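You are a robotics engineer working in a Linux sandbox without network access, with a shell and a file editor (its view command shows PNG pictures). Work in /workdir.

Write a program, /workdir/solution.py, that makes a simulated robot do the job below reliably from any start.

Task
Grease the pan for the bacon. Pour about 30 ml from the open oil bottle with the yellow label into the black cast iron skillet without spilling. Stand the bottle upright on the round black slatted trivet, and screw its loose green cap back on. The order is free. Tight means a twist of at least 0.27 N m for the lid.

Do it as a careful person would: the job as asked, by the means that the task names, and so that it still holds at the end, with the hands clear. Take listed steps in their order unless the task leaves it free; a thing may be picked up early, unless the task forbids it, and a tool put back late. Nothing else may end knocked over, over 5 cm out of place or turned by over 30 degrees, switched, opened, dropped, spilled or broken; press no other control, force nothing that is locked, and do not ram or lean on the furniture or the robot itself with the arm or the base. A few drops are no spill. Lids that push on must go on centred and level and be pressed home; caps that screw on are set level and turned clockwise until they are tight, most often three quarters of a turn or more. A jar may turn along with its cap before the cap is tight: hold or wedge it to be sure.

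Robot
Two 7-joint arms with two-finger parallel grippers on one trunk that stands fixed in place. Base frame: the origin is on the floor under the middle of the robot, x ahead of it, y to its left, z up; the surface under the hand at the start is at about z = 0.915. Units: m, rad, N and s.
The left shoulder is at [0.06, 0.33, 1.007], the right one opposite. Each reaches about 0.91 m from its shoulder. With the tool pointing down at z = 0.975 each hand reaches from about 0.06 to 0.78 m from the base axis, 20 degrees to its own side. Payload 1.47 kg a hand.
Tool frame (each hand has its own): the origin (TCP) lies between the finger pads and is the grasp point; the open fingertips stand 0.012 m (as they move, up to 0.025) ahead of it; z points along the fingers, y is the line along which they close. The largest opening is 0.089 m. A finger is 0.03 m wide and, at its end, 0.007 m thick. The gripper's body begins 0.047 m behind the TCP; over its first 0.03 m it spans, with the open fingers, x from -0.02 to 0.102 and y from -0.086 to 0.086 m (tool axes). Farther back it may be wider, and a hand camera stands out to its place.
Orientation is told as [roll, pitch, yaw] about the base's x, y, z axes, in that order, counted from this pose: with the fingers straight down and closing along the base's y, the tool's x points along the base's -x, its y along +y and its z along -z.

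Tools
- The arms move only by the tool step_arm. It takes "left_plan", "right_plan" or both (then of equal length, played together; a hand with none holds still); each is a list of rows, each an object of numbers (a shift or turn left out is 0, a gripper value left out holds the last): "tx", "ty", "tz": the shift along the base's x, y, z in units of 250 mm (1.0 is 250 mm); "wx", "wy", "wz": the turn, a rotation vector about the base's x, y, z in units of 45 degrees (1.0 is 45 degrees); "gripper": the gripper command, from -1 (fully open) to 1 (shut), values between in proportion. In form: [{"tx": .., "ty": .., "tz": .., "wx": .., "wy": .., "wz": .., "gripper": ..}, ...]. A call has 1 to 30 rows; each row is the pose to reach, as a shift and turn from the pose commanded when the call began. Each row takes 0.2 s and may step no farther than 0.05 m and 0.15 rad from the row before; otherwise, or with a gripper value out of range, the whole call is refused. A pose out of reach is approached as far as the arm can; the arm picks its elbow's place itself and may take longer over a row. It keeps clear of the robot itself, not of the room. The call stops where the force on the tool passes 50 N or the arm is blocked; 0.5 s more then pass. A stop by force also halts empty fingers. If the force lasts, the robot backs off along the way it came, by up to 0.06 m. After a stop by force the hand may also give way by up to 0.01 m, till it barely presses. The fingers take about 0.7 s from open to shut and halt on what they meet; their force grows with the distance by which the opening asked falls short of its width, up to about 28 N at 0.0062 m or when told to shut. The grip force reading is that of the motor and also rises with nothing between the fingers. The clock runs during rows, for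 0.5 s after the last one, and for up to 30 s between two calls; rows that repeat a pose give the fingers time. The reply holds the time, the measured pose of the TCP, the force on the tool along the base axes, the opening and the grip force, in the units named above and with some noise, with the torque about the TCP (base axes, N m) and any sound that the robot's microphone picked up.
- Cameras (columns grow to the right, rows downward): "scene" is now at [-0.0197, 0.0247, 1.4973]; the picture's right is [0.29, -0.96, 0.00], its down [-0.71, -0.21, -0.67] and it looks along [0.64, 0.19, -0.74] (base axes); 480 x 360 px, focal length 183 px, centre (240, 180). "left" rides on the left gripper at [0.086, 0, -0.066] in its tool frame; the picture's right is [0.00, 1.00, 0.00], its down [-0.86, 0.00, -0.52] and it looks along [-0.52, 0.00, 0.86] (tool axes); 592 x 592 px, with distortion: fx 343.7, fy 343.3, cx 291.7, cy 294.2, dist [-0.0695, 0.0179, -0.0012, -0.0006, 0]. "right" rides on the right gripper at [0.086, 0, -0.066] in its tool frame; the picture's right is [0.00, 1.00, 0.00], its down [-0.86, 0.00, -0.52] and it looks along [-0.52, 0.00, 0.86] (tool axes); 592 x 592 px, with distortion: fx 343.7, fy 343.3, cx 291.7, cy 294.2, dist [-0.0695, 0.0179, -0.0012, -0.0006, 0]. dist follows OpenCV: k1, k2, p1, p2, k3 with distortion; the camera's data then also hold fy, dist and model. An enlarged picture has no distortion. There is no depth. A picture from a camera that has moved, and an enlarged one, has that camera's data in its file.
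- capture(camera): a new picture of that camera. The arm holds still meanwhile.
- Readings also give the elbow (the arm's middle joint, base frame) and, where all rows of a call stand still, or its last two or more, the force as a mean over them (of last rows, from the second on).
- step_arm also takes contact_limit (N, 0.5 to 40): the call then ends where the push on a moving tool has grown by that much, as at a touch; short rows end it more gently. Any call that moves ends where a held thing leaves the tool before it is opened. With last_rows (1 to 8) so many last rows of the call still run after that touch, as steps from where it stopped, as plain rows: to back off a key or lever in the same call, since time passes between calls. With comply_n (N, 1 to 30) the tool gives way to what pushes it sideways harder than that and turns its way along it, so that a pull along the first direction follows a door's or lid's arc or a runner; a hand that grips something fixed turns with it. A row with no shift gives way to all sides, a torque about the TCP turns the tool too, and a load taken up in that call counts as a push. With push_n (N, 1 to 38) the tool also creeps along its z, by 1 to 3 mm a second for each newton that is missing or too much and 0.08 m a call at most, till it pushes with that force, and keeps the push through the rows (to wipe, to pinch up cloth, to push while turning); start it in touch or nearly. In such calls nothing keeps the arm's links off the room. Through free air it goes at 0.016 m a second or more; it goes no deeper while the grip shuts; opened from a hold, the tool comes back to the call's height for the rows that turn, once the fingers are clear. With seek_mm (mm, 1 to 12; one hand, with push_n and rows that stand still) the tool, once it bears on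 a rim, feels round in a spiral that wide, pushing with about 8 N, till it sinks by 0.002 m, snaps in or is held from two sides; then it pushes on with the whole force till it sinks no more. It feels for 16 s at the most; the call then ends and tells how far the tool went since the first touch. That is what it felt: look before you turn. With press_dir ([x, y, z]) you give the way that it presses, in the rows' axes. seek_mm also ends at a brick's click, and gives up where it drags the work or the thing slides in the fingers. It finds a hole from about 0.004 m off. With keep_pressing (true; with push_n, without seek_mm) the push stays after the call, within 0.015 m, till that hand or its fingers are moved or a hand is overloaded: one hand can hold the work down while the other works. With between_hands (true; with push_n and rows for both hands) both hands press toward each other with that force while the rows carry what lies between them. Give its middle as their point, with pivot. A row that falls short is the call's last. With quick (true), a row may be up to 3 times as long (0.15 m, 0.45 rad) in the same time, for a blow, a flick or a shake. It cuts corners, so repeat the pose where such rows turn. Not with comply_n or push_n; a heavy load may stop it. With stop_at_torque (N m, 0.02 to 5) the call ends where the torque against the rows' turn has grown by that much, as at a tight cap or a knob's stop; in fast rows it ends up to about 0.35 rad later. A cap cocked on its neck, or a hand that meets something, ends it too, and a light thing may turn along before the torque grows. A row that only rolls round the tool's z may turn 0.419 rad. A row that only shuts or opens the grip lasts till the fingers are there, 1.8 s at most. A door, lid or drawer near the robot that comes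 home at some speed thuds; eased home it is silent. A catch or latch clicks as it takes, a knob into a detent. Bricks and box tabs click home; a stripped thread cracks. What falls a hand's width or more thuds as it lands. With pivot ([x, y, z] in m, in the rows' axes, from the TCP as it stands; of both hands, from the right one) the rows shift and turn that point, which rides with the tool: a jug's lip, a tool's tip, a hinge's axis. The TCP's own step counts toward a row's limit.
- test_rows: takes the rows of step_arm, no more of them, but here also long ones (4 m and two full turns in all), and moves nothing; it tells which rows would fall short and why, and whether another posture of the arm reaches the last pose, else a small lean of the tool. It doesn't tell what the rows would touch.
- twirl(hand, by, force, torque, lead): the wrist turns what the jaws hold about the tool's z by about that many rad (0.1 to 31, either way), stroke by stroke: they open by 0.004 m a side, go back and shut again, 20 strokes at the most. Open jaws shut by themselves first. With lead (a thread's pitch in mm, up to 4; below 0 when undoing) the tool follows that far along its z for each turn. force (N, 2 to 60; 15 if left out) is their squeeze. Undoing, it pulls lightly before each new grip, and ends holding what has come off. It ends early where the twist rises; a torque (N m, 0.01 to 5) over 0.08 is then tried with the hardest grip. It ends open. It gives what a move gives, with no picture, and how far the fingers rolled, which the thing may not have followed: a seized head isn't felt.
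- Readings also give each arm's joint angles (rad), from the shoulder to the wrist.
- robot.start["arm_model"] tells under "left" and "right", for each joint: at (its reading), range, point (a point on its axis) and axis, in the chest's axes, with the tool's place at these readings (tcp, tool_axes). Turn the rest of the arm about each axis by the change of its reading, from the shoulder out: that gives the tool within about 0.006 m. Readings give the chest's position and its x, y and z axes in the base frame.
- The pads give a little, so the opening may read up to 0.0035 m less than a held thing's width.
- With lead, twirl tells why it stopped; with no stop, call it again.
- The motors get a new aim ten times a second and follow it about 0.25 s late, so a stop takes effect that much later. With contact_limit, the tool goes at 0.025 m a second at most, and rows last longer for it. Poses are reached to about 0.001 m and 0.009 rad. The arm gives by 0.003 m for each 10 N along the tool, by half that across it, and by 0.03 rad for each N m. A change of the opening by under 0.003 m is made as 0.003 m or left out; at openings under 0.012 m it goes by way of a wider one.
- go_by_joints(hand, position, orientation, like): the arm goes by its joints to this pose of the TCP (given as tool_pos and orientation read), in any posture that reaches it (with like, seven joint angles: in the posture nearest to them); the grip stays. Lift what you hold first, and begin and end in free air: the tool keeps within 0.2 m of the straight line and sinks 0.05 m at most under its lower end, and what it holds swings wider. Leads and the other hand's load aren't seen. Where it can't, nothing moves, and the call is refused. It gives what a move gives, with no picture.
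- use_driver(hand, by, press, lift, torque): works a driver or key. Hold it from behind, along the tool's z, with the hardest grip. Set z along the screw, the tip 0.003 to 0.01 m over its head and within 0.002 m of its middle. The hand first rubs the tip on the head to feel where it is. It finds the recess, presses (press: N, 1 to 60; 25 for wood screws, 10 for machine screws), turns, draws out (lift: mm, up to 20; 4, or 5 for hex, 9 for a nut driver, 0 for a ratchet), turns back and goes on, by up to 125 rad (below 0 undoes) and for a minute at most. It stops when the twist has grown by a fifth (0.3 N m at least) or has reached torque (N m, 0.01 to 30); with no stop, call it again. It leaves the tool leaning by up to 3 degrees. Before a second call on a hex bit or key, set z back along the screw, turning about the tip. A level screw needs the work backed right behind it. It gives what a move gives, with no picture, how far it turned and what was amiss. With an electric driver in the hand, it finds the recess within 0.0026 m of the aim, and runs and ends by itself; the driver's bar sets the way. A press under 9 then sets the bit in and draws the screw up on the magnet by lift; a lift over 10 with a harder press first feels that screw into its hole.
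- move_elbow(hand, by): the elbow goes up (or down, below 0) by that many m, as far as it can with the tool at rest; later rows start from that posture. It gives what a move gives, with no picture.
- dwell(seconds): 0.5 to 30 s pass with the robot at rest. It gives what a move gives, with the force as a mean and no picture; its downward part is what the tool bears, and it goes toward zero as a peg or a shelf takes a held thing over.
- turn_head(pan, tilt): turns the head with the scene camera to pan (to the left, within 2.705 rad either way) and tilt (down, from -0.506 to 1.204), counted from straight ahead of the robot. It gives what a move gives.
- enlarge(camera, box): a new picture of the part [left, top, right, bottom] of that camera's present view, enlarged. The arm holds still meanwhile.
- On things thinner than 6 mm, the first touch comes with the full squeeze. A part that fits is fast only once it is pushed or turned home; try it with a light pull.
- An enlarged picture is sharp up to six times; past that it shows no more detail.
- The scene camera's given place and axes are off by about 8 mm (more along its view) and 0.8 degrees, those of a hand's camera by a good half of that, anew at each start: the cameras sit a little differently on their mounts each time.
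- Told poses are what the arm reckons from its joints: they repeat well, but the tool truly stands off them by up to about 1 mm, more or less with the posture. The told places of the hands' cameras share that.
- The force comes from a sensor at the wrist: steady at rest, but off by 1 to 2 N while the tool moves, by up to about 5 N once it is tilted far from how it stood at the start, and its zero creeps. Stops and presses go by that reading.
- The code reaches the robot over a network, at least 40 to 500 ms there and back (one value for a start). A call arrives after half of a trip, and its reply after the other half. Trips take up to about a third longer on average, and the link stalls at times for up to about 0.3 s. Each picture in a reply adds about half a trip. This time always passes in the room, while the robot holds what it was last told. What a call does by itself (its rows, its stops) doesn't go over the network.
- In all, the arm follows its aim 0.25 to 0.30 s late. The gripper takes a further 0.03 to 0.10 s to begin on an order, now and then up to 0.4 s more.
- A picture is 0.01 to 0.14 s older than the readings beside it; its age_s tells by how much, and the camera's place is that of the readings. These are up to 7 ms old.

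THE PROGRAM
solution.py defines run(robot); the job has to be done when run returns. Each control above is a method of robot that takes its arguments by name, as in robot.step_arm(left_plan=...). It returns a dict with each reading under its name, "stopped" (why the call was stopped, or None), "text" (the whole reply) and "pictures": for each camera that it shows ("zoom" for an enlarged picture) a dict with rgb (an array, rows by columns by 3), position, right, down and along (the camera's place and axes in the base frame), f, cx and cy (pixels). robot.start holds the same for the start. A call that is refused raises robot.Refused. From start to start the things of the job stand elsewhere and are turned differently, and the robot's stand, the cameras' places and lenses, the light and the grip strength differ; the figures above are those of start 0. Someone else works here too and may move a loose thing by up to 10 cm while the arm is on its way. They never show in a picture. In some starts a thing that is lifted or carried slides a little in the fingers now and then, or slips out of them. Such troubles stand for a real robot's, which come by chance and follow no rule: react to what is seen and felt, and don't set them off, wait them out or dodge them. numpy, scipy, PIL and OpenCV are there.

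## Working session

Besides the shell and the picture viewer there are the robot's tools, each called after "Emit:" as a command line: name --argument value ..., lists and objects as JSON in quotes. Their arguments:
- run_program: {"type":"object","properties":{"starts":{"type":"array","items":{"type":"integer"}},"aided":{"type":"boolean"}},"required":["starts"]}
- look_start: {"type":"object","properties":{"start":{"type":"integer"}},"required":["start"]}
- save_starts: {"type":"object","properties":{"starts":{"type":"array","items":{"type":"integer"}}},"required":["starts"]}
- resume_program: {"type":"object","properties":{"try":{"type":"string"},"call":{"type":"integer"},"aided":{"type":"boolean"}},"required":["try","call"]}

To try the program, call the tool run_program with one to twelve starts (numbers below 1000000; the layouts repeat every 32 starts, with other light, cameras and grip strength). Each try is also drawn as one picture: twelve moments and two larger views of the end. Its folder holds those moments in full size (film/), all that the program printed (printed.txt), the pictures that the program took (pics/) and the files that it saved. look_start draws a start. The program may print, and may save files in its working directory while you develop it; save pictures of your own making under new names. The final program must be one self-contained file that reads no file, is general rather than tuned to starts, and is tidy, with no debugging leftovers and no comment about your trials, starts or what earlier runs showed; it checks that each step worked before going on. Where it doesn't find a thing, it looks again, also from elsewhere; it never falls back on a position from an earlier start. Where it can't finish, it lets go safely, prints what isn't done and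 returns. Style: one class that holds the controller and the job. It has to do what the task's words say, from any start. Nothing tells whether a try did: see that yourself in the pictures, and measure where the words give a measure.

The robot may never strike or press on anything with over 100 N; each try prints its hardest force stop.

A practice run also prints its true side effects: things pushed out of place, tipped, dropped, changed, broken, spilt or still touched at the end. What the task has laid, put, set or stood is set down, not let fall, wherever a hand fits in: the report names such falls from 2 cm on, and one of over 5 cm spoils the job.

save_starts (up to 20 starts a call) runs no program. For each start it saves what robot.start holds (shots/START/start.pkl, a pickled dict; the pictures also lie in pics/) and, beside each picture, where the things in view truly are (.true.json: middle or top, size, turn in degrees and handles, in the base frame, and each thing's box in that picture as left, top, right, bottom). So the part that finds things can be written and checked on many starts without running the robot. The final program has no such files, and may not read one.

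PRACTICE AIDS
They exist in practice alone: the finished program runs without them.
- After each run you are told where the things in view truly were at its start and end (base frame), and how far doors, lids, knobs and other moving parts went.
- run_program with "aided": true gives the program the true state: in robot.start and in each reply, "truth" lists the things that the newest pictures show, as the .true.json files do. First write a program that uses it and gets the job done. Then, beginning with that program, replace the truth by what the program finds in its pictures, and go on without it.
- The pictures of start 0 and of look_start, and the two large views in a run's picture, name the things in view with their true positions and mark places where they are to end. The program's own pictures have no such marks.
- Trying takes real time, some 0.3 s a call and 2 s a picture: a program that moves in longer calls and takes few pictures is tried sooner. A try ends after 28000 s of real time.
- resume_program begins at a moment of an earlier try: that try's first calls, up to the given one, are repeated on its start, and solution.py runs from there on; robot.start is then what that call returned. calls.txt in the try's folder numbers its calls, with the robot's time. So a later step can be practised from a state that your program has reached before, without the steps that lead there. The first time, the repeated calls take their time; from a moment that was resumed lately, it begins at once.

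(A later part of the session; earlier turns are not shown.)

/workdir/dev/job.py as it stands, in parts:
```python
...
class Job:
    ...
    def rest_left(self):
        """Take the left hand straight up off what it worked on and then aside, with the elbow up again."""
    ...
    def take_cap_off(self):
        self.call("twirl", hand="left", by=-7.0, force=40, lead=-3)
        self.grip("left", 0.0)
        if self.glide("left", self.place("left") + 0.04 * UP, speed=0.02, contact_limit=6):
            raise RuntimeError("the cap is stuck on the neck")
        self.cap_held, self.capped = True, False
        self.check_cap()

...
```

```bash
cd /workdir; sed -n 760,1120p dev/job.py
```

```text
            else:
                steeper, seconds = 1.0, 1.0
        return abs(self.poured_ml - TARGET_ML) < 6

    def pour(self):
        if self.poured_ml > TARGET_ML - 4:
            return self.poured_ml < TARGET_ML + 6
        pan = self.find_pan()
        self.rest_left()
        self.take_bottle()
        # The fuller the bottle, the sooner the oil reaches its mouth.
        onset = np.radians(np.clip(84.3 - 2.8 * (self.weight(1.0) - 6.44), 70, 88))
        yaw = self.pouring_yaw(pan)
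        self.carry(self.pouring_place(pan, yaw), yaw)
        if self.slide() > 0.03:
            raise RuntimeError("the bottle has slid too far to pour from it")
        pan = self.watch_pan(pan)
        place = self.pouring_place(pan, yaw)
        self.move("right", self.at(place, self.place("right")[2]), self.sideways(yaw, 0.5), spin=0.3)
        self.move("right", place, self.sideways(yaw, onset - np.radians(7)), spin=0.25)
        enough = self.meter_oil(self.aim(pan, yaw), yaw, onset + np.radians(10))
        self.stand_upright()
        self.rest_left()
        return enough

    # ---------------------------------------------------------------- the cap

    def see_cap_in_hand(self, view):
        """Note how far under the TCP the held cap's middle now is; False if the fingers do not hold it."""
        place, axes = self.place("left"), self.axes("left")
        cap = self.fit_cap(view, place + 0.012 * axes[:, 2], [0, 0.004, 0.02], axes @ TOOL_DOWN)
        if cap is None or not 0.03 < self.state["left_width"] < 0.042:
            return False
        self.cap_depth = (cap - place) @ axes[:, 2] - 0.001
        return True

    def check_cap(self):
        """Make sure that the cap is still held, and see where; returns the picture."""
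        view = self.view("left")
        if not self.see_cap_in_hand(view):
            raise RuntimeError("the cap has left the fingers")
        return view

    def grip_cap(self, cap, axes, z):
        """Come down on the cap, looking again on the way, and shut the fingers; True if they hold it."""
        self.grip("left", FULL_OPENING)
        for height in (1.11, 0.985, 0.985):
            self.move("left", self.at(cap, height), axes, within=0.03)
            before, cap = cap, self.fit_loose_cap(self.view("left"), cap, [0.12, 0.12, 0])
            if cap is None or self.apart(cap, before) > 0.04:
                return False
            if height < 1 and self.apart(cap, before) < 0.008:
                self.grip("left", 0.062)
                if not self.glide("left", self.at(cap, z), axes, speed=0.03, contact_limit=6):
                    self.cap_held = self.grip("left", 0.0) > 0.012
                break
        return self.cap_held

    def centre_cap(self):
        """Grip the lying cap again at right angles, which centres it; returns whether it is upright, None if lost."""
        width, middle = self.state["left_width"], self.at(self.place("left"), CAP_GRIP_Z)
        self.grip("left", 0.056)
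        self.settle("left", middle, self.downward(CAP_YAWS[1]))
        if 0.012 < min(width, self.grip("left", 0.0)) < 0.03:
            return False
        view = self.view("left")
        if not self.see_cap_in_hand(view):
            return None
        # Upside down it shows its hollow, which is much darker than its outer wall.
        top = self.place("left") + (CAP_HEIGHT / 2 - self.cap_depth - 0.001) * UP
        far = CAP_YAWS[1] + 0.6 * HALF_CIRCLE
        bands = (np.r_[self.arc(0.006, 0.0, far), self.arc(0.009, 0.0, far)],
                 np.r_[self.arc(-CAP_RADIUS, -0.006, far), self.arc(-CAP_RADIUS, -0.01, far)])
        face, wall = (np.median(self.sample(view, self.smooth(view, 1.0)[..., 0], top + band[None])) for band in bands)
        return bool(self.cap_depth > 0.011 and wall + 4 < 2.1 * (face + 4))

    def lower_cap(self, spot, axes=None):
        """Carry the held cap to a spot and down on to the counter there."""
        far = self.apart(self.place("left"), spot) > 0.06
        self.rise("left", 1.13 if far else 0.96, speed=0.08)
        for z in (1.13, 0.96) if far else (0.96,):
            self.move("left", self.at(spot, z), axes, within=0.03)
        self.glide("left", self.at(spot, CAP_GRIP_Z - 0.005), speed=0.02, contact_limit=3)

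    def put_cap_down(self, spot):
        """Set the cap down on the counter, if the hand holds it, and open the fingers."""
        if self.cap_held and self.state["left_width"] > 0.012:
            self.lower_cap(spot)
        self.grip("left", FULL_OPENING)
        self.cap_held = False

    def tip_cap(self, spot):
        """Give the held cap a quarter turn towards upright by laying the hand over, and leave it at `spot`."""
        yaw = CAP_YAWS[1] - np.pi
        before, after = (self.sideways(yaw, pitch=np.radians(slant - 90)) for slant in (-25, 65))
        self.lower_cap(spot, self.downward(CAP_YAWS[0] if self.state["left_width"] < 0.03 else CAP_YAWS[1]))
        place = self.at(self.place("left"), COUNTER + 0.029) + 0.007 * self.sideways(yaw)[:, 2]
        self.grip("left", 0.056)
        self.settle("left", place, before)
        self.grip("left", 0.0)
        self.move("left", place + 0.02 * UP, speed=0.04)
        self.move("left", place + 0.02 * UP, after, spin=0.3)
        self.glide("left", self.at(place, COUNTER + 0.02), speed=0.006, contact_limit=2.5)
        self.grip("left", self.state["left_width"] + 0.006)
        self.cap_held = False

    def take_cap(self):
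        """Lift the cap upright, centred and well up between the fingers, however it lies."""
        for attempt in range(12):
            self.rest_left()
            cap, counter = self.find_cap(), [self.look(0.0)]
            dx, dy = cap[:2] - SHOULDER["left"]
            if np.hypot(dx, dy) > 0.635:
                # With the fingers slanting outwards the hand reaches farther, and can fetch the cap nearer.
                if self.grip_cap(cap, self.sideways(np.arctan2(dy, dx), pitch=np.radians(-50)), COUNTER + 0.03):
                    self.put_cap_down(self.find_free_spot(counter, TIPPING_SPOT, 0.15, cap))
            elif self.grip_cap(cap, self.downward(CAP_YAWS[0]), CAP_GRIP_Z):
                upright = self.centre_cap()
                if upright:
                    self.glide("left", self.at(self.place("left"), 0.98), speed=0.05)
                    if self.see_cap_in_hand(self.view("left")) and self.cap_depth < 0.021 + 0.0005 * attempt:
                        return
                elif upright is not None:
                    self.tip_cap(self.find_free_spot(counter, TIPPING_SPOT, 0.27, cap))
            self.put_cap_down(self.place("left"))
        raise RuntimeError("the cap could not be picked up")

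    def locate_neck(self):
        """The neck's place under the held cap. Two looks at right angles cancel the camera's error."""
        near, seen, turns = self.place("right"), [], []
        for yaw in reversed(CAP_YAWS):
            axes = self.downward(yaw)
            self.move("left", self.at(near, CAP_ON_RIM_Z + self.cap_depth + 0.03), axes)
            near = self.fit_standing_neck(self.check_cap(), near, 0.022)
            if near is None:
                raise RuntimeError("the bottle's neck is not seen under the cap")
            seen.append(near[:2])
            turns.append(axes[:2, :2])
        return seen[1] - turns[1] @ np.linalg.solve(turns[0] - turns[1], seen[0] - seen[1])

    def cap_is_seated(self):
        self.check_cap()
        return self.place("left")[2] - self.cap_depth < CAP_ON_RIM_Z - 0.006

    def seat_cap(self, neck):
        """Lower the cap over the neck, feeling round for the way in if it lands on the rim; True if it is on."""
        axes = self.downward(CAP_YAWS[0])
        self.settle("left", self.at(neck, CAP_ON_RIM_Z + self.cap_depth + 0.008), axes)
        self.check_cap()
        if not self.glide("left", self.at(neck, CAP_ON_RIM_Z + self.cap_depth - 0.02), speed=0.01, contact_limit=5):
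            return False
        if self.cap_is_seated():
            return True
        self.rows("left", [(NOUGHT, NOUGHT)] * 3, push_n=6, seek_mm=4)
        return self.cap_is_seated()

    def tighten_cap(self, neck, least_turn):
        """Grip the seated cap anew and turn it clockwise; True if it gets tight, and not before `least_turn`."""
        self.grip("left", 0.046)
        self.cap_held, self.capped = False, True
        self.settle("left", self.at(neck, CAP_TURN_Z), self.downward(CAP_YAWS[0]))
        turned = 0.0
        for _ in range(2):
            reply = self.call("twirl", hand="left", by=10.0, force=20, torque=TIGHT_TWIST, lead=3)
            turned += abs(reply["fingers rolled"])
            if reply["stopped"]:
                return "torque asked" in reply["stopped"] and turned >= least_turn
        return False

    def take_cap_off(self):
        self.call("twirl", hand="left", by=-7.0, force=40, lead=-3)
        self.grip("left", 0.0)
        if self.glide("left", self.place("left") + 0.04 * UP, speed=0.02, contact_limit=6):
            raise RuntimeError("the cap is stuck on the neck")
        self.cap_held, self.capped = True, False
        self.check_cap()

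    def cap_bottle(self):
        if self.capped:
            return False
        if not self.bottle_held:
            self.take_bottle()
        self.carry(RIGHT_WAIT)
        spot = self.find_free_spot(self.views(), cap=self.find_cap())
        self.take_cap()
        self.rise("left", 1.13)
        self.move("left", self.at(spot, 1.25) + [-0.02, 0.17, 0.0], within=0.02)
        self.carry(spot)
        self.set_down(COUNTER)
        # Pressed on to the counter, the bottle stands plumb and does not rock under the cap.
        if not (self.grip_anew() and self.lower_until(-10.0)):
            raise RuntimeError("the bottle could not be held down for capping")
        for least_turn in (2.0, 2.0, 0.0, 0.0):
            neck = self.locate_neck()
            if not self.seat_cap(neck):
                self.rise("left", self.place("left")[2] + 0.03, speed=0.03)
            elif self.tighten_cap(neck, least_turn):
                self.grip("left", FULL_OPENING)
                self.rest_left()
                return self.see_neck(self.place("right"))[0] is not None
            else:
                self.take_cap_off()
        raise RuntimeError("the cap could not be screwed on")

    # ---------------------------------------------------------------- the trivet

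    def is_over_trivet(self, within):
        """Look at the trivet past the held bottle and note where it now is; True if the bottle is over its middle."""
        view = self.look(np.arctan2(self.trivet[1], self.trivet[0]), 0.85)
        seen = self.fit_trivet(view, self.trivet, [0.128, 0.128, 0], 0.22)
        self.trivet = seen if seen is not None and self.apart(seen, self.trivet) < 0.06 else None
        return self.trivet is not None and self.apart(self.trivet, self.place("right")) < within

    def put_bottle_away(self):
        if not self.bottle_held or self.place("right")[2] < CARRY_Z - 0.05:
            self.take_bottle()
        for attempt in range(6):
            if self.trivet is None:
                self.rest_right()
                self.trivet = self.find_trivet()
            self.carry(self.trivet)
            if self.is_over_trivet(0.007 + 0.003 * attempt):
                self.set_down(TRIVET_TOP)
                if self.is_over_trivet(0.025):
                    break
        else:
            raise RuntimeError("the bottle could not be centred on the trivet")
        self.release_bottle()
        self.rest_right()
        neck, _ = self.see_neck(self.trivet, TRIVET_TOP)
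        return neck is not None and self.apart(neck, self.trivet) < 0.04

    # ---------------------------------------------------------------- the whole job

    def clear_bottle(self):
        """Take the right hand, with the bottle if it holds it, out of the left hand's way."""
        if self.bottle_held and self.check_hold():
            self.carry(RIGHT_WAIT)
        else:
            self.rest_right()

    def return_cap(self):
        if self.cap_held:
            self.rest_left()
            self.guarded(self.clear_bottle)
            self.put_cap_down(self.find_free_spot(self.views()))
        self.grip("left", FULL_OPENING)

    def return_bottle(self):
        self.clear_bottle()
        if self.bottle_held:
            self.carry(self.find_free_spot(self.views()))
            self.set_down(COUNTER)
            self.release_bottle()

    def guarded(self, step):
        """Run a step; returns what it returns, or None after reporting what broke it off."""
        try:
            return step()
        except (RuntimeError, self.robot.Refused) as trouble:
            print("Trouble:", trouble)
            return None

    def let_go(self):
        """Set what the hands hold down on bare counter, and take both hands out of the way."""
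        for _ in range(3):
            for step in (self.stand_upright, self.return_cap, self.rest_left, self.return_bottle, self.rest_right):
                self.guarded(step)
            if not (self.bottle_held or self.cap_held):
                return

    def persist(self, step):
        """Do a part of the job, anew each time that it is broken off; True if it got done."""
        for _ in range(6):
            done = self.guarded(step)
            if done:
                return True
            if done is not None:
                break
            if self.cap_held and self.state["left_width"] < 0.012:
                self.cap_held = False
                self.guarded(self.rest_left)
            else:
                self.let_go()
        self.let_go()
        return False

    def run(self):
        parts = {"pour the oil": self.pour, "screw the cap on": self.cap_bottle,
                 "stand the bottle on the trivet": self.put_bottle_away}
        self.guarded(self.get_ready)
        not_done = [name for name, step in parts.items() if not self.persist(step)]
        print(f"About {self.poured_ml:.0f} ml of oil are in the skillet.")
        print("Not done: " + ", ".join(not_done) + "." if not_done else "All done.")


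def run(robot):
    with warnings.catch_warnings():
        warnings.filterwarnings("ignore", message="Gimbal lock")
        Job(robot).run()
```

```bash
cd /workdir; ls runs | tail -10; cat dev/harness.py | head -80; grep -n "twirl" runs/029_start18/calls.txt | cut -c1-250
```

```text
028_start16
028_start2
028_start3
028_start30
029_start11
029_start12
029_start13
029_start15
029_start17
029_start18


# ---- development harness
import pickle as _pk, traceback as _tb
np.set_printoptions(precision=4, suppress=True, linewidth=200)
_LOG = open('trace.txt', 'w')
def _fmt(x):
    if isinstance(x, dict): return '<view %s>' % x.get('n')
    if isinstance(x, np.ndarray): return str(np.round(x, 4).tolist()) if x.size <= 3 else '<arr>'
    if isinstance(x, (tuple, list)): return '(' + ','.join(_fmt(i) for i in x) + ')'
    if callable(x): return (x.__qualname__.split('.') + ['f'])[1]
    if isinstance(x, (float, np.floating)): return '%.4g' % x
    return str(x)[:70]
_D = [0]
def _log(s, *a): _LOG.write('%6.1f %s%s\n' % (s.state['time_s'], ' ' * _D[0], ' '.join(map(str, a)))); _LOG.flush()
def _trace(name, static=False):
    f = getattr(Job, name)
    def g(s, *a, **k):
        _D[0] += 1
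        try: r = f(*a, **k) if static else f(s, *a, **k)
        finally: _D[0] -= 1
        _log(s, name, _fmt(a[:1] if name == 'search' else a), '->', _fmt(r)); return r
    setattr(Job, name, g)
for _n in [n for n, f in vars(Job).items() if callable(f) and not isinstance(f, staticmethod) and n not in ('__init__', 'run', 'call', 'place', 'axes', 'stance', 'greenness', 'neck_height', 'slide', 'right_yaw', 'fit_standing_neck', 'search', 'look', 'guarded', 'rows', 'move', 'view', 'sample', 'balanced', 'neck_model', 'foot_under_hand', 'tilt', 'views', 'close_up', 'floor_tint', 'fit_neck', 'glide', 'turn_head', 'calibrate_hand_camera', 'pouring_place', 'rise', 'see_neck', 'settle', 'fit_cap', 'check_cap')]: _trace(_n)
_search = Job.search
def _s(s, score, centre, spans, step, least, axes=np.eye(3)):
    p = _search(s, score, centre, spans, step, -1e9, axes); v = float(score(p[None])[0])
    _log(s, ' search', _fmt(score), _fmt(p), '%.2f' % v, '' if v > least else 'LOW')
    return p if v > least else None
Job.search = _s
_tb_, _su = Job.watch_pan, Job.stand_upright
def _lvl(s, tag):
    o = s.robot.r.capture(camera='right'); v = o['pictures']['right']
    _pk.dump(dict(pic={k: x for k, x in v.items() if k != 'rgb'}, png=cv2.imencode('.png', v['rgb'])[1], truth=o.get('truth'), mount=s.mount['right'], st={k: x for k, x in s.state.items() if k not in ('pictures', 'truth', 'text', 'arm_model')}), open(tag + '.pkl', 'wb')); s.robot.n += 1
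def _wp(s, pan):
    r = _tb_(s, pan)
    if s.bottle_held and s.tilt() < 0.1 and s.poured_ml == 0: _lvl(s, 'level0')
    return r
_pour = Job.pour
def _p(s):
    r = _pour(s); _lvl(s, 'level1'); return r
Job.watch_pan, Job.pour = _wp, _p
_view, _call = Job.view, Job.call
_N = [0]; _MEM = {}; _C = [0]
def _truth(s, T):
    for t in T or []:
        n = t['name'].split()[-1]
        if n in ('bottle', 'lid', 'trivet', 'skillet', 'mill') and 'centre' in t:
            key = (t['centre'], t.get('yaw'), t.get('tilt')); old = _MEM.get(n)
            if old is None or np.abs(np.subtract(old[0], key[0])).max() > 0.0015 or old[2] != key[2]:
                _MEM[n] = key; h = 'left' if n == 'lid' else 'right'; p, R = s.place(h), s.axes(h); rel = (np.array(t['centre']) - p) @ R
                _log(s, 'TRUE', n, *key, ('in hand %s' % _fmt(rel)) if np.linalg.norm(rel) < 0.1 else '')
def _v(s, camera, box=None):
    v = _view(s, camera, box); _N[0] += 1; v['n'] = _N[0]
    _pk.dump(dict(pic={k: x for k, x in v.items() if k != 'rgb'}, png=cv2.imencode('.png', v['rgb'])[1], truth=s.robot.truth, camera=camera, st={k: x for k, x in s.state.items() if k not in ('pictures', 'truth', 'text', 'arm_model')}), open('v%03d.pkl' % _N[0], 'wb'))
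    _truth(s, s.robot.truth); return v
def _c(s, control, **k):
    o = _call(s, control, **k)
    extra = [l for l in o['text'].split('\n') if not l.startswith(('right_', 'left_', 'chest', 'head', 'time', 'left joints', 'right joints'))]
    if o['stopped'] or extra: _log(s, 'CALL', s.robot.n, control, _fmt(s.place('right')), _fmt(s.place('left')), str(extra or o['stopped'])[:330])
    return o
Job.view, Job.call = _v, _c
class _Proxy:
    def __init__(s, r): s.r = r; s.start = r.start; s.Refused = r.Refused; s.truth = None; s.n = 0
    def __getattr__(s, name):
        def f(**k):
            s.n += 1; o = getattr(s.r, name)(**k)
            if name in ('capture', 'enlarge'): s.truth = o.get('truth')
            return o
        return f
_run = run
def run(robot):
    try: _run(_Proxy(robot))
    except Exception: _tb.print_exc()
154:154 328.4 s twirl
155:155 360.0 s twirl
170:170 402.1 s twirl
```

```bash
cd /workdir; awk '$1>325' runs/029_start18/trace.txt | cut -c1-330 | head -60; sed -n 150,175p runs/029_start18/calls.txt | cut -c1-200
```

```text
 328.4    CALL 154 twirl [0.4105, 0.1001, 1.0185] [0.4092, 0.1029, 1.2022] ['fingers rolled: 4.224', 'strokes: 4', 'stopped: the twist at the wrist rose to the torque asked for']
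 328.4   tighten_cap ([0.4092, 0.1017],2) -> True
 360.0    CALL 155 twirl [0.4101, 0.1002, 1.0185] [0.4095, 0.1031, 1.2102] ['fingers rolled: -5.603', 'strokes: 4', 'stopped: it has come off its thread and is still held']
 361.7    grip (left,0) -> 0.0365
 364.9    TRUE lid [0.411, 0.103, 1.23] -116.0 0 in hand [-0.0004, 0.0003, 0.0203]
 364.9      search fit_cap [0.4107, 0.1032, 1.2296] 0.89 
 364.9    see_cap_in_hand (<view 52>) -> True
 364.9   take_cap_off () -> None
 371.1    CALL 159 step_arm [0.4102, 0.1002, 1.0185] [0.4099, 0.1015, 1.2481] ['left hand out of reach, approached as far as the arm can: row 14 (row 14: joint 7 at its end (1 is at the shoulder); short by 0.0 m and 0.052 rad)']
 372.7    CALL 160 step_arm [0.4101, 0.1001, 1.0185] [0.4096, 0.1018, 1.2464] ['left hand out of reach, approached as far as the arm can: row 3 (row 3: joint 7 at its end (1 is at the shoulder); short by 0.002 m and 0.122 rad)']
 372.7    TRUE lid [0.41, 0.101, 1.227] -43.0 1 in hand [-0.0003, -0.001, 0.0194]
 372.7      search fit_cap [0.4093, 0.1028, 1.2251] 0.78 
 372.7    see_cap_in_hand (<view 53>) -> True
 372.7      search fit_ring [0.4114, 0.1034, 1.1695] 0.79 
 372.7    fit_ring (<view 53>,[0.4102, 0.1002, 1.1695],(0.022,0.022,0),<arr>) -> [0.4114, 0.1034, 1.1695]
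 374.6    TRUE bottle [0.41, 0.102, 1.052] -106.0 0 in hand [0.0335, -0.0004, 0.0024]
 374.6    TRUE lid [0.411, 0.103, 1.228] -47.0 1 in hand [-0.0002, -0.0009, 0.0195]
 374.6      search fit_cap [0.4106, 0.1047, 1.2273] 0.79 
 374.6    see_cap_in_hand (<view 54>) -> True
 374.6      search fit_ring [0.412, 0.1034, 1.1695] 0.83 
 374.6    fit_ring (<view 54>,[0.4114, 0.1034, 1.1695],(0.022,0.022,0),<arr>) -> [0.412, 0.1034, 1.1695]
 374.6   locate_neck () -> [0.4117, 0.1032]
 376.9    TRUE lid [0.412, 0.103, 1.205] -47.0 1 in hand [0.0001, -0.0006, 0.0192]
 376.9      search fit_cap [0.4119, 0.1043, 1.2038] 0.83 
 376.9    see_cap_in_hand (<view 55>) -> True
 380.3    CALL 166 step_arm [0.4107, 0.1008, 1.0176] [0.4113, 0.1023, 1.2051] ['stops so far: 1, the hardest at 50 N', 'stopped in row 10 (right hand): the force on the tool passed its limit at 50 N (the readings are from after the stop); the commanded pose is now the measured one']
 380.3     TRUE lid [0.411, 0.103, 1.188] -47.0 0 in hand [-0.0, 0.0007, 0.0171]
 380.3       search fit_cap [0.4109, 0.104, 1.1862] 0.64 
 380.3     see_cap_in_hand (<view 56>) -> True
 380.3    cap_is_seated () -> True
 380.3   seat_cap ([0.4117, 0.1032]) -> True
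 382.8     CALL 168 step_arm [0.4106, 0.1001, 1.0174] [0.4114, 0.1026, 1.2068] ['stops so far: 1, the hardest at 50 N']
 382.8    grip (left,0.046) -> 0.0461
 384.1    CALL 169 step_arm [0.4107, 0.1001, 1.0175] [0.4116, 0.1031, 1.2041] ['stops so far: 1, the hardest at 50 N']
 402.1    CALL 170 twirl [0.4106, 0.1001, 1.0175] [0.411, 0.1025, 1.2011] ['stops so far: 1, the hardest at 50 N', 'fingers rolled: 4.538', 'strokes: 3', 'stopped: the twist at the wrist rose to the torque asked for']
 402.1   tighten_cap ([0.4117, 0.1032],2) -> True
 404.2    CALL 171 step_arm [0.4106, 0.1001, 1.0175] [0.411, 0.1025, 1.2011] ['stops so far: 1, the hardest at 50 N']
 404.2   grip (left,0.0887) -> 0.0887
 405.8    CALL 172 step_arm [0.4107, 0.1, 1.0175] [0.4113, 0.1023, 1.2607] ['stops so far: 1, the hardest at 50 N']
 408.6    CALL 173 step_arm [0.4107, 0.1001, 1.0175] [0.2804, 0.3205, 1.2695] ['stops so far: 1, the hardest at 50 N']
 411.7     CALL 174 go_by_joints [0.4107, 0.0998, 1.0176] [0.2806, 0.4204, 1.3401] ['stops so far: 1, the hardest at 50 N']
 411.7    change_posture (left,[0.28, 0.42, 1.34],<arr>,(0,-0.4,0,1.4,0,2,-2)) -> None
 411.7   rest_left () -> None
 411.7   TRUE lid [0.411, 0.102, 1.183] 29.0 0 
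 411.7    search fit_cap [0.4141, 0.1023, 1.1795] 0.93 
 411.7  cap_bottle () -> True
 411.7 persist (<locals>) -> True
 415.5    CALL 176 step_arm [0.411, 0.1007, 1.1507] [0.2803, 0.4204, 1.3402] ['stops so far: 1, the hardest at 50 N']
 415.5     TRUE bottle [0.411, 0.102, 1.184] -106.0 0 in hand [0.0333, -0.0004, 0.0018]
 415.5     TRUE lid [0.412, 0.102, 1.315] 30.0 0 
 415.5      search fit_cap [0.412, 0.1024, 1.3139] 0.91 
 415.5    check_hold () -> True
 415.5   take_bottle () -> None
 420.5    CALL 178 step_arm [0.4323, -0.3017, 1.1497] [0.2803, 0.4204, 1.3402] ['stops so far: 1, the hardest at 50 N']
 420.5     TRUE bottle [0.433, -0.299, 1.184] -120.0 1 in hand [0.0343, -0.0005, 0.0027]
 420.5     TRUE lid [0.434, -0.297, 1.315] 15.0 1 
 420.5      search fit_cap [0.4341, -0.2976, 1.3128] 0.98 
 420.5    check_hold () -> True
 420.5   carry ([0.432, -0.3011, 0.928]) -> None
 422.8    CALL 180 turn_head [0.4323, -0.3013, 1.1496] [0.2803, 0.4203, 1.3402] ['stops so far: 1, the hardest at 50 N']
150 289.1 s step_arm
151 289.5 s capture
152 291.6 s step_arm
153 293.0 s step_arm
154 328.4 s twirl
155 360.0 s twirl
156 361.7 s step_arm
157 364.9 s step_arm
158 365.3 s capture
159 371.1 s step_arm
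160 372.7 s step_arm
161 373.1 s capture
162 374.6 s step_arm
163 375.1 s capture
164 376.9 s step_arm
165 377.3 s capture
166 380.3 s step_arm
167 380.7 s capture
168 382.8 s step_arm
169 384.1 s step_arm
170 402.1 s twirl
171 404.2 s step_arm
172 405.8 s step_arm
173 408.6 s step_arm
174 411.7 s go_by_joints
175 412.1 s enlarge
```

```bash
cd /workdir; cp dev/job.py dev/job_v4.py; python - <<'E'
import re
s=open('dev/job.py').read()
s=s.replace("""            else:
                self.take_cap_off()
        raise""","""            else:
                self.take_cap_off()
                self.rest_left()
        raise""")
open('dev/job.py','w').write(s)
for n in re.findall(r'^([A-Z_]+) =',s,re.M):
    if len(re.findall(r'\b'+n+r'\b',s))<2: print('unused const',n)
for n in re.findall(r'def (\w+)',s):
    if len(re.findall(r'\b'+n+r'\b',s))<2: print('unused def',n)
E
awk 'length>120' dev/job.py; python -m pyflakes dev/job.py 2>&1 | head; diff dev/job.py dev/job_v4.py; cp dev/job.py solution.py; grep -n "truth\|open(" solution.py
```

```text
unused def __init__
python3.13: No module named pyflakes
962d961
<                 self.rest_left()
```

Emit:
run_program --starts '[116,117,118,120,123,127,96,97,99,101,103,110]'

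```text
start 116: the program ran to its end; ended at 309 s after 151 calls; force stops 0; side effects: none; picture: runs/030_start116/film.png
truly, at the start (base frame, m): sunflower oil bottle middle [0.405, 0.332, 1.051], turned -30.0 degrees; cast iron skillet middle [0.819, -0.094, 0.954], turned 7.0 degrees; trivet top [0.429, -0.273, 0.933], turned -130.0 degrees; trivet middle [0.429, -0.273, 0.924], turned -130.0 degrees; soap pump middle [0.584, -0.562, 1.053], slid to -0.0 (shut 0.0, open 0.014); soap spout collar middle [0.584, -0.546, 1.031], turned to 0.0 degrees (shut 0.0, open 60.0); disposer button middle [0.578, -0.442, 0.933], slid to -0.0 (shut 0.0, open 0.006); lid middle [0.36, 0.02, 0.924], turned -90.0 degrees
truly, at the end (base frame, m): sunflower oil bottle middle [0.443, -0.264, 1.069], turned -69.0 degrees; cast iron skillet middle [0.819, -0.094, 0.954], turned 7.0 degrees; trivet top [0.429, -0.273, 0.933], turned -130.0 degrees; lid middle [0.443, -0.264, 1.201], turned -102.0 degrees; pepper mill middle [0.4, 0.45, 1.005], turned -90.0 degrees; trivet middle [0.429, -0.273, 0.924], turned -130.0 degrees; soap pump middle [0.584, -0.562, 1.053], slid to -0.0 (shut 0.0, open 0.014); disposer button middle [0.578, -0.442, 0.933], slid to -0.0 (shut 0.0, open 0.006)
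truly, parts that move: soap pump slides from 0 (shut) to 14 (open) mm: -0 at the start, -0 to -0 on the way, -0 at the end; soap spout collar turns from 0 (shut) to 60 (open) degrees: 0 at the start, 0 to 0 on the way, 0 at the end; disposer button slides from 0 (shut) to 6 (open) mm: -0 at the start, -0 to -0 on the way, -0 at the end
About 30 ml of oil are in the skillet.
All done.

start 117: the program ran to its end; ended at 279 s after 147 calls; force stops 0; side effects: none; picture: runs/030_start117/film.png
truly, at the start (base frame, m): sunflower oil bottle middle [0.471, 0.313, 1.051], turned -30.0 degrees; cast iron skillet middle [0.832, -0.048, 0.954], turned -171.0 degrees; trivet top [0.359, -0.22, 0.933], turned -153.0 degrees; trivet middle [0.359, -0.22, 0.924], turned -153.0 degrees; pepper mill middle [0.4, 0.45, 1.005], turned -90.0 degrees; soap pump middle [0.584, -0.562, 1.053], slid to -0.0 (shut 0.0, open 0.014); lid middle [0.36, 0.02, 0.924], turned -90.0 degrees
truly, at the end (base frame, m): sunflower oil bottle middle [0.357, -0.221, 1.069], turned -7.0 degrees; cast iron skillet middle [0.832, -0.048, 0.954], turned -171.0 degrees; lid middle [0.357, -0.221, 1.201], turned -69.0 degrees; pepper mill middle [0.4, 0.45, 1.005], turned -90.0 degrees; trivet middle [0.359, -0.22, 0.924], turned -153.0 degrees; soap pump middle [0.584, -0.562, 1.053], slid to -0.0 (shut 0.0, open 0.014); disposer button middle [0.578, -0.442, 0.933], slid to -0.0 (shut 0.0, open 0.006)
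truly, parts that move: soap pump slides from 0 (shut) to 14 (open) mm: -0 at the start, -0 to -0 on the way, -0 at the end; disposer button slides from 0 (shut) to 6 (open) mm: -0 at the start, -0 to -0 on the way, -0 at the end; hob minus key slides from 0 (shut) to 2 (open) mm: -0 at the start, -0 to -0 on the way, -0 at the end; hob plus key slides from 0 (shut) to 2 (open) mm: -0 at the start, -0 to -0 on the way, -0 at the end; large zone key slides from 0 (shut) to 2 (open) mm: -0 at the start, -0 to -0 on the way, -0 at the end; soap spout collar turns from 0 (shut) to 60 (open) degrees: 0 at the start, 0 to 0 on the way, 0 at the end
About 30 ml of oil are in the skillet.
All done.

start 118: the program ran to its end; ended at 329 s after 150 calls; force stops 0; side effects: none; picture: runs/030_start118/film.png
truly, at the start (base frame, m): sunflower oil bottle middle [0.466, 0.287, 1.051], turned -145.0 degrees; cast iron skillet middle [0.899, -0.048, 0.954], turned -1.0 degrees; trivet top [0.358, -0.326, 0.933], turned -34.0 degrees; trivet middle [0.358, -0.326, 0.924], turned -34.0 degrees; lid middle [0.36, 0.02, 0.924], turned -90.0 degrees; soap pump middle [0.584, -0.562, 1.053], slid to -0.0 (shut 0.0, open 0.014); pepper mill middle [0.4, 0.45, 1.005], turned -90.0 degrees
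truly, at the end (base frame, m): sunflower oil bottle middle [0.36, -0.319, 1.069], turned -159.0 degrees; cast iron skillet middle [0.899, -0.048, 0.954], turned -1.0 degrees; lid middle [0.36, -0.319, 1.201], turned -92.0 degrees; pepper mill middle [0.4, 0.45, 1.005], turned -90.0 degrees; trivet middle [0.358, -0.326, 0.924], turned -34.0 degrees; soap pump middle [0.584, -0.562, 1.053], slid to -0.0 (shut 0.0, open 0.014); soap spout collar middle [0.584, -0.546, 1.031], turned to 0.0 degrees (shut 0.0, open 60.0); disposer button middle [0.578, -0.442, 0.933], slid to -0.0 (shut 0.0, open 0.006)
truly, parts that move: soap pump slides from 0 (shut) to 14 (open) mm: -0 at the start, -0 to -0 on the way, -0 at the end; disposer button slides from 0 (shut) to 6 (open) mm: -0 at the start, -0 to -0 on the way, -0 at the end; soap spout collar turns from 0 (shut) to 60 (open) degrees: 0 at the start, 0 to 0 on the way, 0 at the end
About 29 ml of oil are in the skillet.
All done.

start 120: the program ran to its end; ended at 277 s after 152 calls; force stops 0; side effects: none; picture: runs/030_start120/film.png
truly, at the start (base frame, m): sunflower oil bottle middle [0.456, 0.28, 1.051], turned -91.0 degrees; cast iron skillet middle [0.798, -0.109, 0.954], turned -176.0 degrees; trivet top [0.411, -0.38, 0.933], turned -50.0 degrees; trivet middle [0.411, -0.38, 0.924], turned -50.0 degrees; pepper mill middle [0.4, 0.4, 1.005], turned -90.0 degrees; lid middle [0.36, -0.03, 0.924], turned -90.0 degrees
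truly, at the end (base frame, m): sunflower oil bottle middle [0.405, -0.382, 1.069], turned -120.0 degrees; cast iron skillet middle [0.798, -0.109, 0.954], turned -176.0 degrees; lid middle [0.405, -0.382, 1.201], turned -105.0 degrees; pepper mill middle [0.4, 0.4, 1.005], turned -90.0 degrees; trivet middle [0.411, -0.38, 0.924], turned -50.0 degrees
truly, parts that move: disposer button slides from 0 (shut) to 6 (open) mm: -0 at the start, -0 to -0 on the way, -0 at the end; soap pump slides from 0 (shut) to 14 (open) mm: -0 at the start, -0 to -0 on the way, -0 at the end
About 31 ml of oil are in the skillet.
All done.

start 123: the program ran to its end; ended at 293 s after 149 calls; force stops 0; side effects: none; picture: runs/030_start123/film.png
truly, at the start (base frame, m): sunflower oil bottle middle [0.45, 0.339, 1.051], turned 50.0 degrees; cast iron skillet middle [0.862, -0.012, 0.954], turned -13.0 degrees; trivet top [0.332, -0.173, 0.933], turned -128.0 degrees; trivet middle [0.332, -0.173, 0.924], turned -128.0 degrees; lid middle [0.36, 0.07, 0.924], turned -90.0 degrees
truly, at the end (base frame, m): sunflower oil bottle middle [0.321, -0.175, 1.069], turned 58.0 degrees; cast iron skillet middle [0.862, -0.012, 0.954], turned -13.0 degrees; lid middle [0.321, -0.175, 1.201], turned -62.0 degrees; pepper mill middle [0.4, 0.5, 1.005], turned -90.0 degrees; soap pump middle [0.584, -0.512, 1.053], slid to -0.0 (shut 0.0, open 0.014); trivet middle [0.332, -0.173, 0.924], turned -128.0 degrees; disposer button middle [0.578, -0.392, 0.933], slid to -0.0 (shut 0.0, open 0.006)
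truly, parts that move: soap pump slides from 0 (shut) to 14 (open) mm: -0 at the start, -0 to -0 on the way, -0 at the end; soap spout collar turns from 0 (shut) to 60 (open) degrees: 0 at the start, 0 to 0 on the way, 0 at the end; disposer button slides from 0 (shut) to 6 (open) mm: -0 at the start, -0 to -0 on the way, -0 at the end
About 31 ml of oil are in the skillet.
All done.

start 127: the program ran to its end; ended at 256 s after 146 calls; force stops 0; side effects: none; picture: runs/030_start127/film.png
truly, at the start (base frame, m): sunflower oil bottle middle [0.395, 0.189, 1.051], turned 83.0 degrees; cast iron skillet middle [0.849, -0.03, 0.954], turned 4.0 degrees; trivet top [0.419, -0.121, 0.933], turned 59.0 degrees; trivet middle [0.419, -0.121, 0.924], turned 59.0 degrees; lid middle [0.36, 0.07, 0.924], turned -90.0 degrees
truly, at the end (base frame, m): sunflower oil bottle middle [0.418, -0.122, 1.069], turned 81.0 degrees; cast iron skillet middle [0.849, -0.03, 0.954], turned 4.0 degrees; lid middle [0.418, -0.122, 1.201], turned -82.0 degrees; pepper mill middle [0.4, 0.5, 1.005], turned -90.0 degrees; soap pump middle [0.584, -0.512, 1.053], slid to -0.0 (shut 0.0, open 0.014); trivet middle [0.419, -0.121, 0.924], turned 59.0 degrees; disposer button middle [0.578, -0.392, 0.933], slid to -0.0 (shut 0.0, open 0.006)
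truly, parts that move: soap pump slides from 0 (shut) to 14 (open) mm: -0 at the start, -0 to -0 on the way, -0 at the end; disposer button slides from 0 (shut) to 6 (open) mm: -0 at the start, -0 to -0 on the way, -0 at the end
About 33 ml of oil are in the skillet.
All done.

start 96: the program ran to its end; ended at 275 s after 151 calls; force stops 0; side effects: none; picture: runs/030_start96/film.png
truly, at the start (base frame, m): sunflower oil bottle middle [0.443, 0.144, 1.051], turned 51.0 degrees; cast iron skillet middle [0.772, 0.05, 0.954], turned 39.0 degrees; trivet top [0.35, -0.093, 0.933], turned 85.0 degrees; trivet middle [0.35, -0.093, 0.924], turned 85.0 degrees; lid middle [0.31, 0.07, 0.924], turned -90.0 degrees
truly, at the end (base frame, m): sunflower oil bottle middle [0.349, -0.091, 1.069], turned 79.0 degrees; cast iron skillet middle [0.772, 0.05, 0.954], turned 39.0 degrees; lid middle [0.349, -0.091, 1.201], turned -64.0 degrees; pepper mill middle [0.35, 0.5, 1.005], turned -90.0 degrees; soap pump middle [0.534, -0.512, 1.053], slid to -0.0 (shut 0.0, open 0.014); disposer button middle [0.528, -0.392, 0.933], slid to -0.0 (shut 0.0, open 0.006); trivet middle [0.35, -0.093, 0.924], turned 85.0 degrees
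truly, parts that move: soap pump slides from 0 (shut) to 14 (open) mm: -0 at the start, -0 to -0 on the way, -0 at the end; disposer button slides from 0 (shut) to 6 (open) mm: -0 at the start, -0 to -0 on the way, -0 at the end
About 30 ml of oil are in the skillet.
All done.

start 97: the program ran to its end; ended at 341 s after 171 calls; force stops 0; side effects: none; picture: runs/030_start97/film.png
truly, at the start (base frame, m): sunflower oil bottle middle [0.449, 0.186, 1.051], turned 30.0 degrees; cast iron skillet middle [0.796, -0.078, 0.954], turned -179.0 degrees; trivet top [0.439, -0.178, 0.933], turned 178.0 degrees; lid middle [0.41, 0.02, 0.924], turned -90.0 degrees; trivet middle [0.439, -0.178, 0.924], turned 178.0 degrees
truly, at the end (base frame, m): sunflower oil bottle middle [0.447, -0.17, 1.069], turned 31.0 degrees; cast iron skillet middle [0.796, -0.078, 0.954], turned -179.0 degrees; lid middle [0.447, -0.17, 1.201], turned -86.0 degrees; pepper mill middle [0.45, 0.45, 1.005], turned -90.0 degrees; trivet middle [0.439, -0.178, 0.924], turned 178.0 degrees; soap pump middle [0.634, -0.562, 1.053], slid to -0.0 (shut 0.0, open 0.014)
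truly, parts that move: soap pump slides from 0 (shut) to 14 (open) mm: -0 at the start, -0 to -0 on the way, -0 at the end; disposer button slides from 0 (shut) to 6 (open) mm: -0 at the start, -0 to -0 on the way, -0 at the end
About 30 ml of oil are in the skillet.
All done.

start 99: the program ran to its end; ended at 275 s after 155 calls; force stops 0; side effects: none; picture: runs/030_start99/film.png
truly, at the start (base frame, m): sunflower oil bottle middle [0.503, -0.021, 1.051], turned 144.0 degrees; cast iron skillet middle [0.859, -0.027, 0.954], turned -10.0 degrees; trivet top [0.47, -0.261, 0.933], turned 134.0 degrees; lid middle [0.36, 0.07, 0.924], turned -90.0 degrees; trivet middle [0.47, -0.261, 0.924], turned 134.0 degrees
truly, at the end (base frame, m): sunflower oil bottle middle [0.474, -0.251, 1.069], turned 149.0 degrees; cast iron skillet middle [0.859, -0.027, 0.954], turned -10.0 degrees; lid middle [0.474, -0.251, 1.201], turned -96.0 degrees; pepper mill middle [0.4, 0.5, 1.005], turned -90.0 degrees; trivet middle [0.47, -0.261, 0.924], turned 134.0 degrees; soap pump middle [0.584, -0.512, 1.053], slid to -0.0 (shut 0.0, open 0.014); disposer button middle [0.578, -0.392, 0.933], slid to -0.0 (shut 0.0, open 0.006)
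truly, parts that move: soap pump slides from 0 (shut) to 14 (open) mm: -0 at the start, -0 to -0 on the way, -0 at the end; soap spout collar turns from 0 (shut) to 60 (open) degrees: 0 at the start, 0 to 0 on the way, 0 at the end; disposer button slides from 0 (shut) to 6 (open) mm: -0 at the start, -0 to -0 on the way, -0 at the end
About 32 ml of oil are in the skillet.
All done.

start 101: the program ran to its end; ended at 264 s after 151 calls; force stops 0; side effects: none; picture: runs/030_start101/film.png
truly, at the start (base frame, m): sunflower oil bottle middle [0.389, 0.231, 1.051], turned -92.0 degrees; cast iron skillet middle [0.756, -0.004, 0.954], turned 171.0 degrees; trivet top [0.412, -0.149, 0.933], turned -91.0 degrees; soap pump middle [0.534, -0.512, 1.053], slid to -0.0 (shut 0.0, open 0.014); soap spout collar middle [0.534, -0.496, 1.031], turned to 0.0 degrees (shut 0.0, open 60.0); lid middle [0.31, 0.07, 0.924], turned -90.0 degrees; trivet middle [0.412, -0.149, 0.924], turned -91.0 degrees; disposer button middle [0.528, -0.392, 0.933], slid to -0.0 (shut 0.0, open 0.006)
truly, at the end (base frame, m): sunflower oil bottle middle [0.408, -0.144, 1.069], turned -98.0 degrees; cast iron skillet middle [0.756, -0.004, 0.954], turned 171.0 degrees; lid middle [0.408, -0.144, 1.201], turned -76.0 degrees; pepper mill middle [0.35, 0.5, 1.005], turned -90.0 degrees; soap pump middle [0.534, -0.512, 1.053], slid to -0.0 (shut 0.0, open 0.014); trivet middle [0.412, -0.149, 0.924], turned -91.0 degrees; disposer button middle [0.528, -0.392, 0.933], slid to -0.0 (shut 0.0, open 0.006)
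truly, parts that move: soap pump slides from 0 (shut) to 14 (open) mm: -0 at the start, -0 to -0 on the way, -0 at the end; soap spout collar turns from 0 (shut) to 60 (open) degrees: 0 at the start, 0 to 0 on the way, 0 at the end; disposer button slides from 0 (shut) to 6 (open) mm: -0 at the start, -0 to -0 on the way, -0 at the end; large zone key slides from 0 (shut) to 2 (open) mm: -0 at the start, -0 to -0 on the way, -0 at the end
About 31 ml of oil are in the skillet.
All done.

start 103: the program ran to its end; ended at 270 s after 152 calls; force stops 0; side effects: none; picture: runs/030_start103/film.png
truly, at the start (base frame, m): sunflower oil bottle middle [0.475, 0.147, 1.051], turned 15.0 degrees; cast iron skillet middle [0.858, -0.124, 0.954], turned -1.0 degrees; trivet top [0.398, -0.422, 0.933], turned -141.0 degrees; lid middle [0.36, -0.03, 0.924], turned -90.0 degrees; pepper mill middle [0.4, 0.4, 1.005], turned -90.0 degrees
truly, at the end (base frame, m): sunflower oil bottle middle [0.403, -0.424, 1.069], turned -20.0 degrees; cast iron skillet middle [0.858, -0.124, 0.954], turned -1.0 degrees; trivet top [0.398, -0.422, 0.933], turned -141.0 degrees; lid middle [0.403, -0.424, 1.201], turned -119.0 degrees; pepper mill middle [0.4, 0.4, 1.005], turned -90.0 degrees; trivet middle [0.398, -0.422, 0.924], turned -141.0 degrees
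truly, parts that move: disposer button slides from 0 (shut) to 6 (open) mm: -0 at the start, -0 to -0 on the way, -0 at the end; soap pump slides from 0 (shut) to 14 (open) mm: -0 at the start, -0 to -0 on the way, -0 at the end
About 29 ml of oil are in the skillet.
All done.

start 110: the program ran to its end; ended at 301 s after 160 calls; force stops 0; side effects: none; picture: runs/030_start110/film.png
truly, at the start (base frame, m): sunflower oil bottle middle [0.487, 0.303, 1.051], turned 130.0 degrees; cast iron skillet middle [0.758, -0.141, 0.954], turned 9.0 degrees; trivet top [0.384, -0.24, 0.933], turned -96.0 degrees; lid middle [0.36, -0.03, 0.924], turned -90.0 degrees; pepper mill middle [0.4, 0.4, 1.005], turned -90.0 degrees; trivet middle [0.384, -0.24, 0.924], turned -96.0 degrees
truly, at the end (base frame, m): sunflower oil bottle middle [0.391, -0.226, 1.069], turned 101.0 degrees; cast iron skillet middle [0.758, -0.141, 0.954], turned 9.0 degrees; lid middle [0.391, -0.226, 1.201], turned -108.0 degrees; pepper mill middle [0.4, 0.4, 1.005], turned -90.0 degrees; trivet middle [0.384, -0.24, 0.924], turned -96.0 degrees
truly, parts that move: disposer button slides from 0 (shut) to 6 (open) mm: -0 at the start, -0 to -0 on the way, -0 at the end; soap spout collar turns from 0 (shut) to 60 (open) degrees: 0 at the start, 0 to 0 on the way, 0 at the end; soap pump slides from 0 (shut) to 14 (open) mm: -0 at the start, -0 to -0 on the way, -0 at the end
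About 31 ml of oil are in the skillet.
All done.
```

View /workdir/runs/030_start116/film.png

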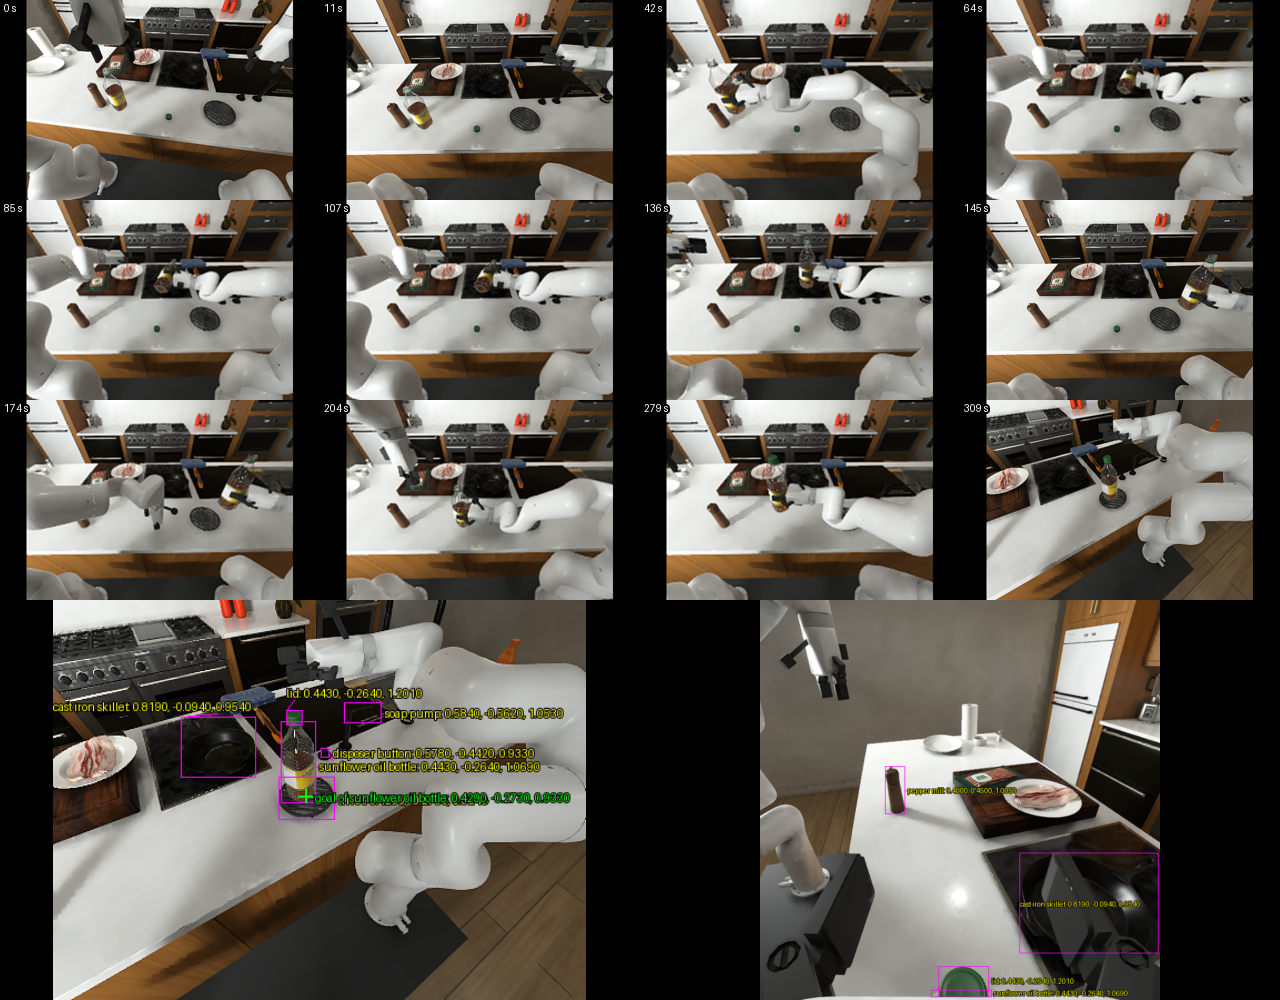

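```bash
cd /workdir; ls runs/030_start116 runs/030_start116/film; ls runs/030_start116/pics | head -80 | tr '\n' ' '; cat runs/030_start116/printed.txt; ls dev
```

```text
runs/030_start116:
calls.txt
film
film.png
pics
printed.txt
solution.py

runs/030_start116/film:
00_0s.png
01_11s.png
02_42s.png
03_64s.png
04_85s.png
05_107s.png
06_136s.png
07_145s.png
08_174s.png
09_204s.png
10_279s.png
11_309s.png
000_left.json 000_left.png 000_right.json 000_right.png 000_scene.json 000_scene.png 006_scene.json 006_scene.png 007_scene.json 007_scene.png 008_zoom.json 008_zoom.png 009_scene.json 009_scene.png 010_zoom.json 010_zoom.png 014_right.json 014_right.png 017_right.json 017_right.png 019_zoom.json 019_zoom.png 022_zoom.json 022_zoom.png 027_zoom.json 027_zoom.png 031_zoom.json 031_zoom.png 035_left.json 035_left.png 036_zoom.json 036_zoom.png 040_zoom.json 040_zoom.png 041_zoom.json 041_zoom.png 043_zoom.json 043_zoom.png 044_zoom.json 044_zoom.png 047_zoom.json 047_zoom.png 051_zoom.json 051_zoom.png 055_zoom.json 055_zoom.png 059_zoom.json 059_zoom.png 062_zoom.json 062_zoom.png 066_zoom.json 066_zoom.png 071_zoom.json 071_zoom.png 075_zoom.json 075_zoom.png 079_zoom.json 079_zoom.png 083_zoom.json 083_zoom.png 086_zoom.json 086_zoom.png 095_zoom.json 095_zoom.png 097_scene.json 097_scene.png 098_scene.json 098_scene.png 099_scene.json 099_scene.png 100_scene.json 100_scene.png 103_left.json 103_left.png 106_left.json 106_left.png 114_left.json 114_left.png 117_left.json 117_left.png About 30 ml of oil are in the skillet.
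All done.
__pycache__
base.py
cam.py
cb.py
cc.py
ch.py
cu.py
cu2.py
e1.py
e10.py
e11.py
e2.py
e3.py
e4.py
e5.py
e6.py
e7.py
e8.py
e9.py
exp_drop.py
exp_flip.py
exp_move.py
ff.py
fs.py
harness.py
job.py
job_v1.py
job_v2.py
job_v3.py
job_v4.py
kin.py
lib8.py
low.py
lst.py
lv.py
m0.png
m1.png
plan1.py
rr.py
see.py
slides.py
sumr.py
t1.py
tc.py
tc2.py
tc3.py
v.png
x1.py
```

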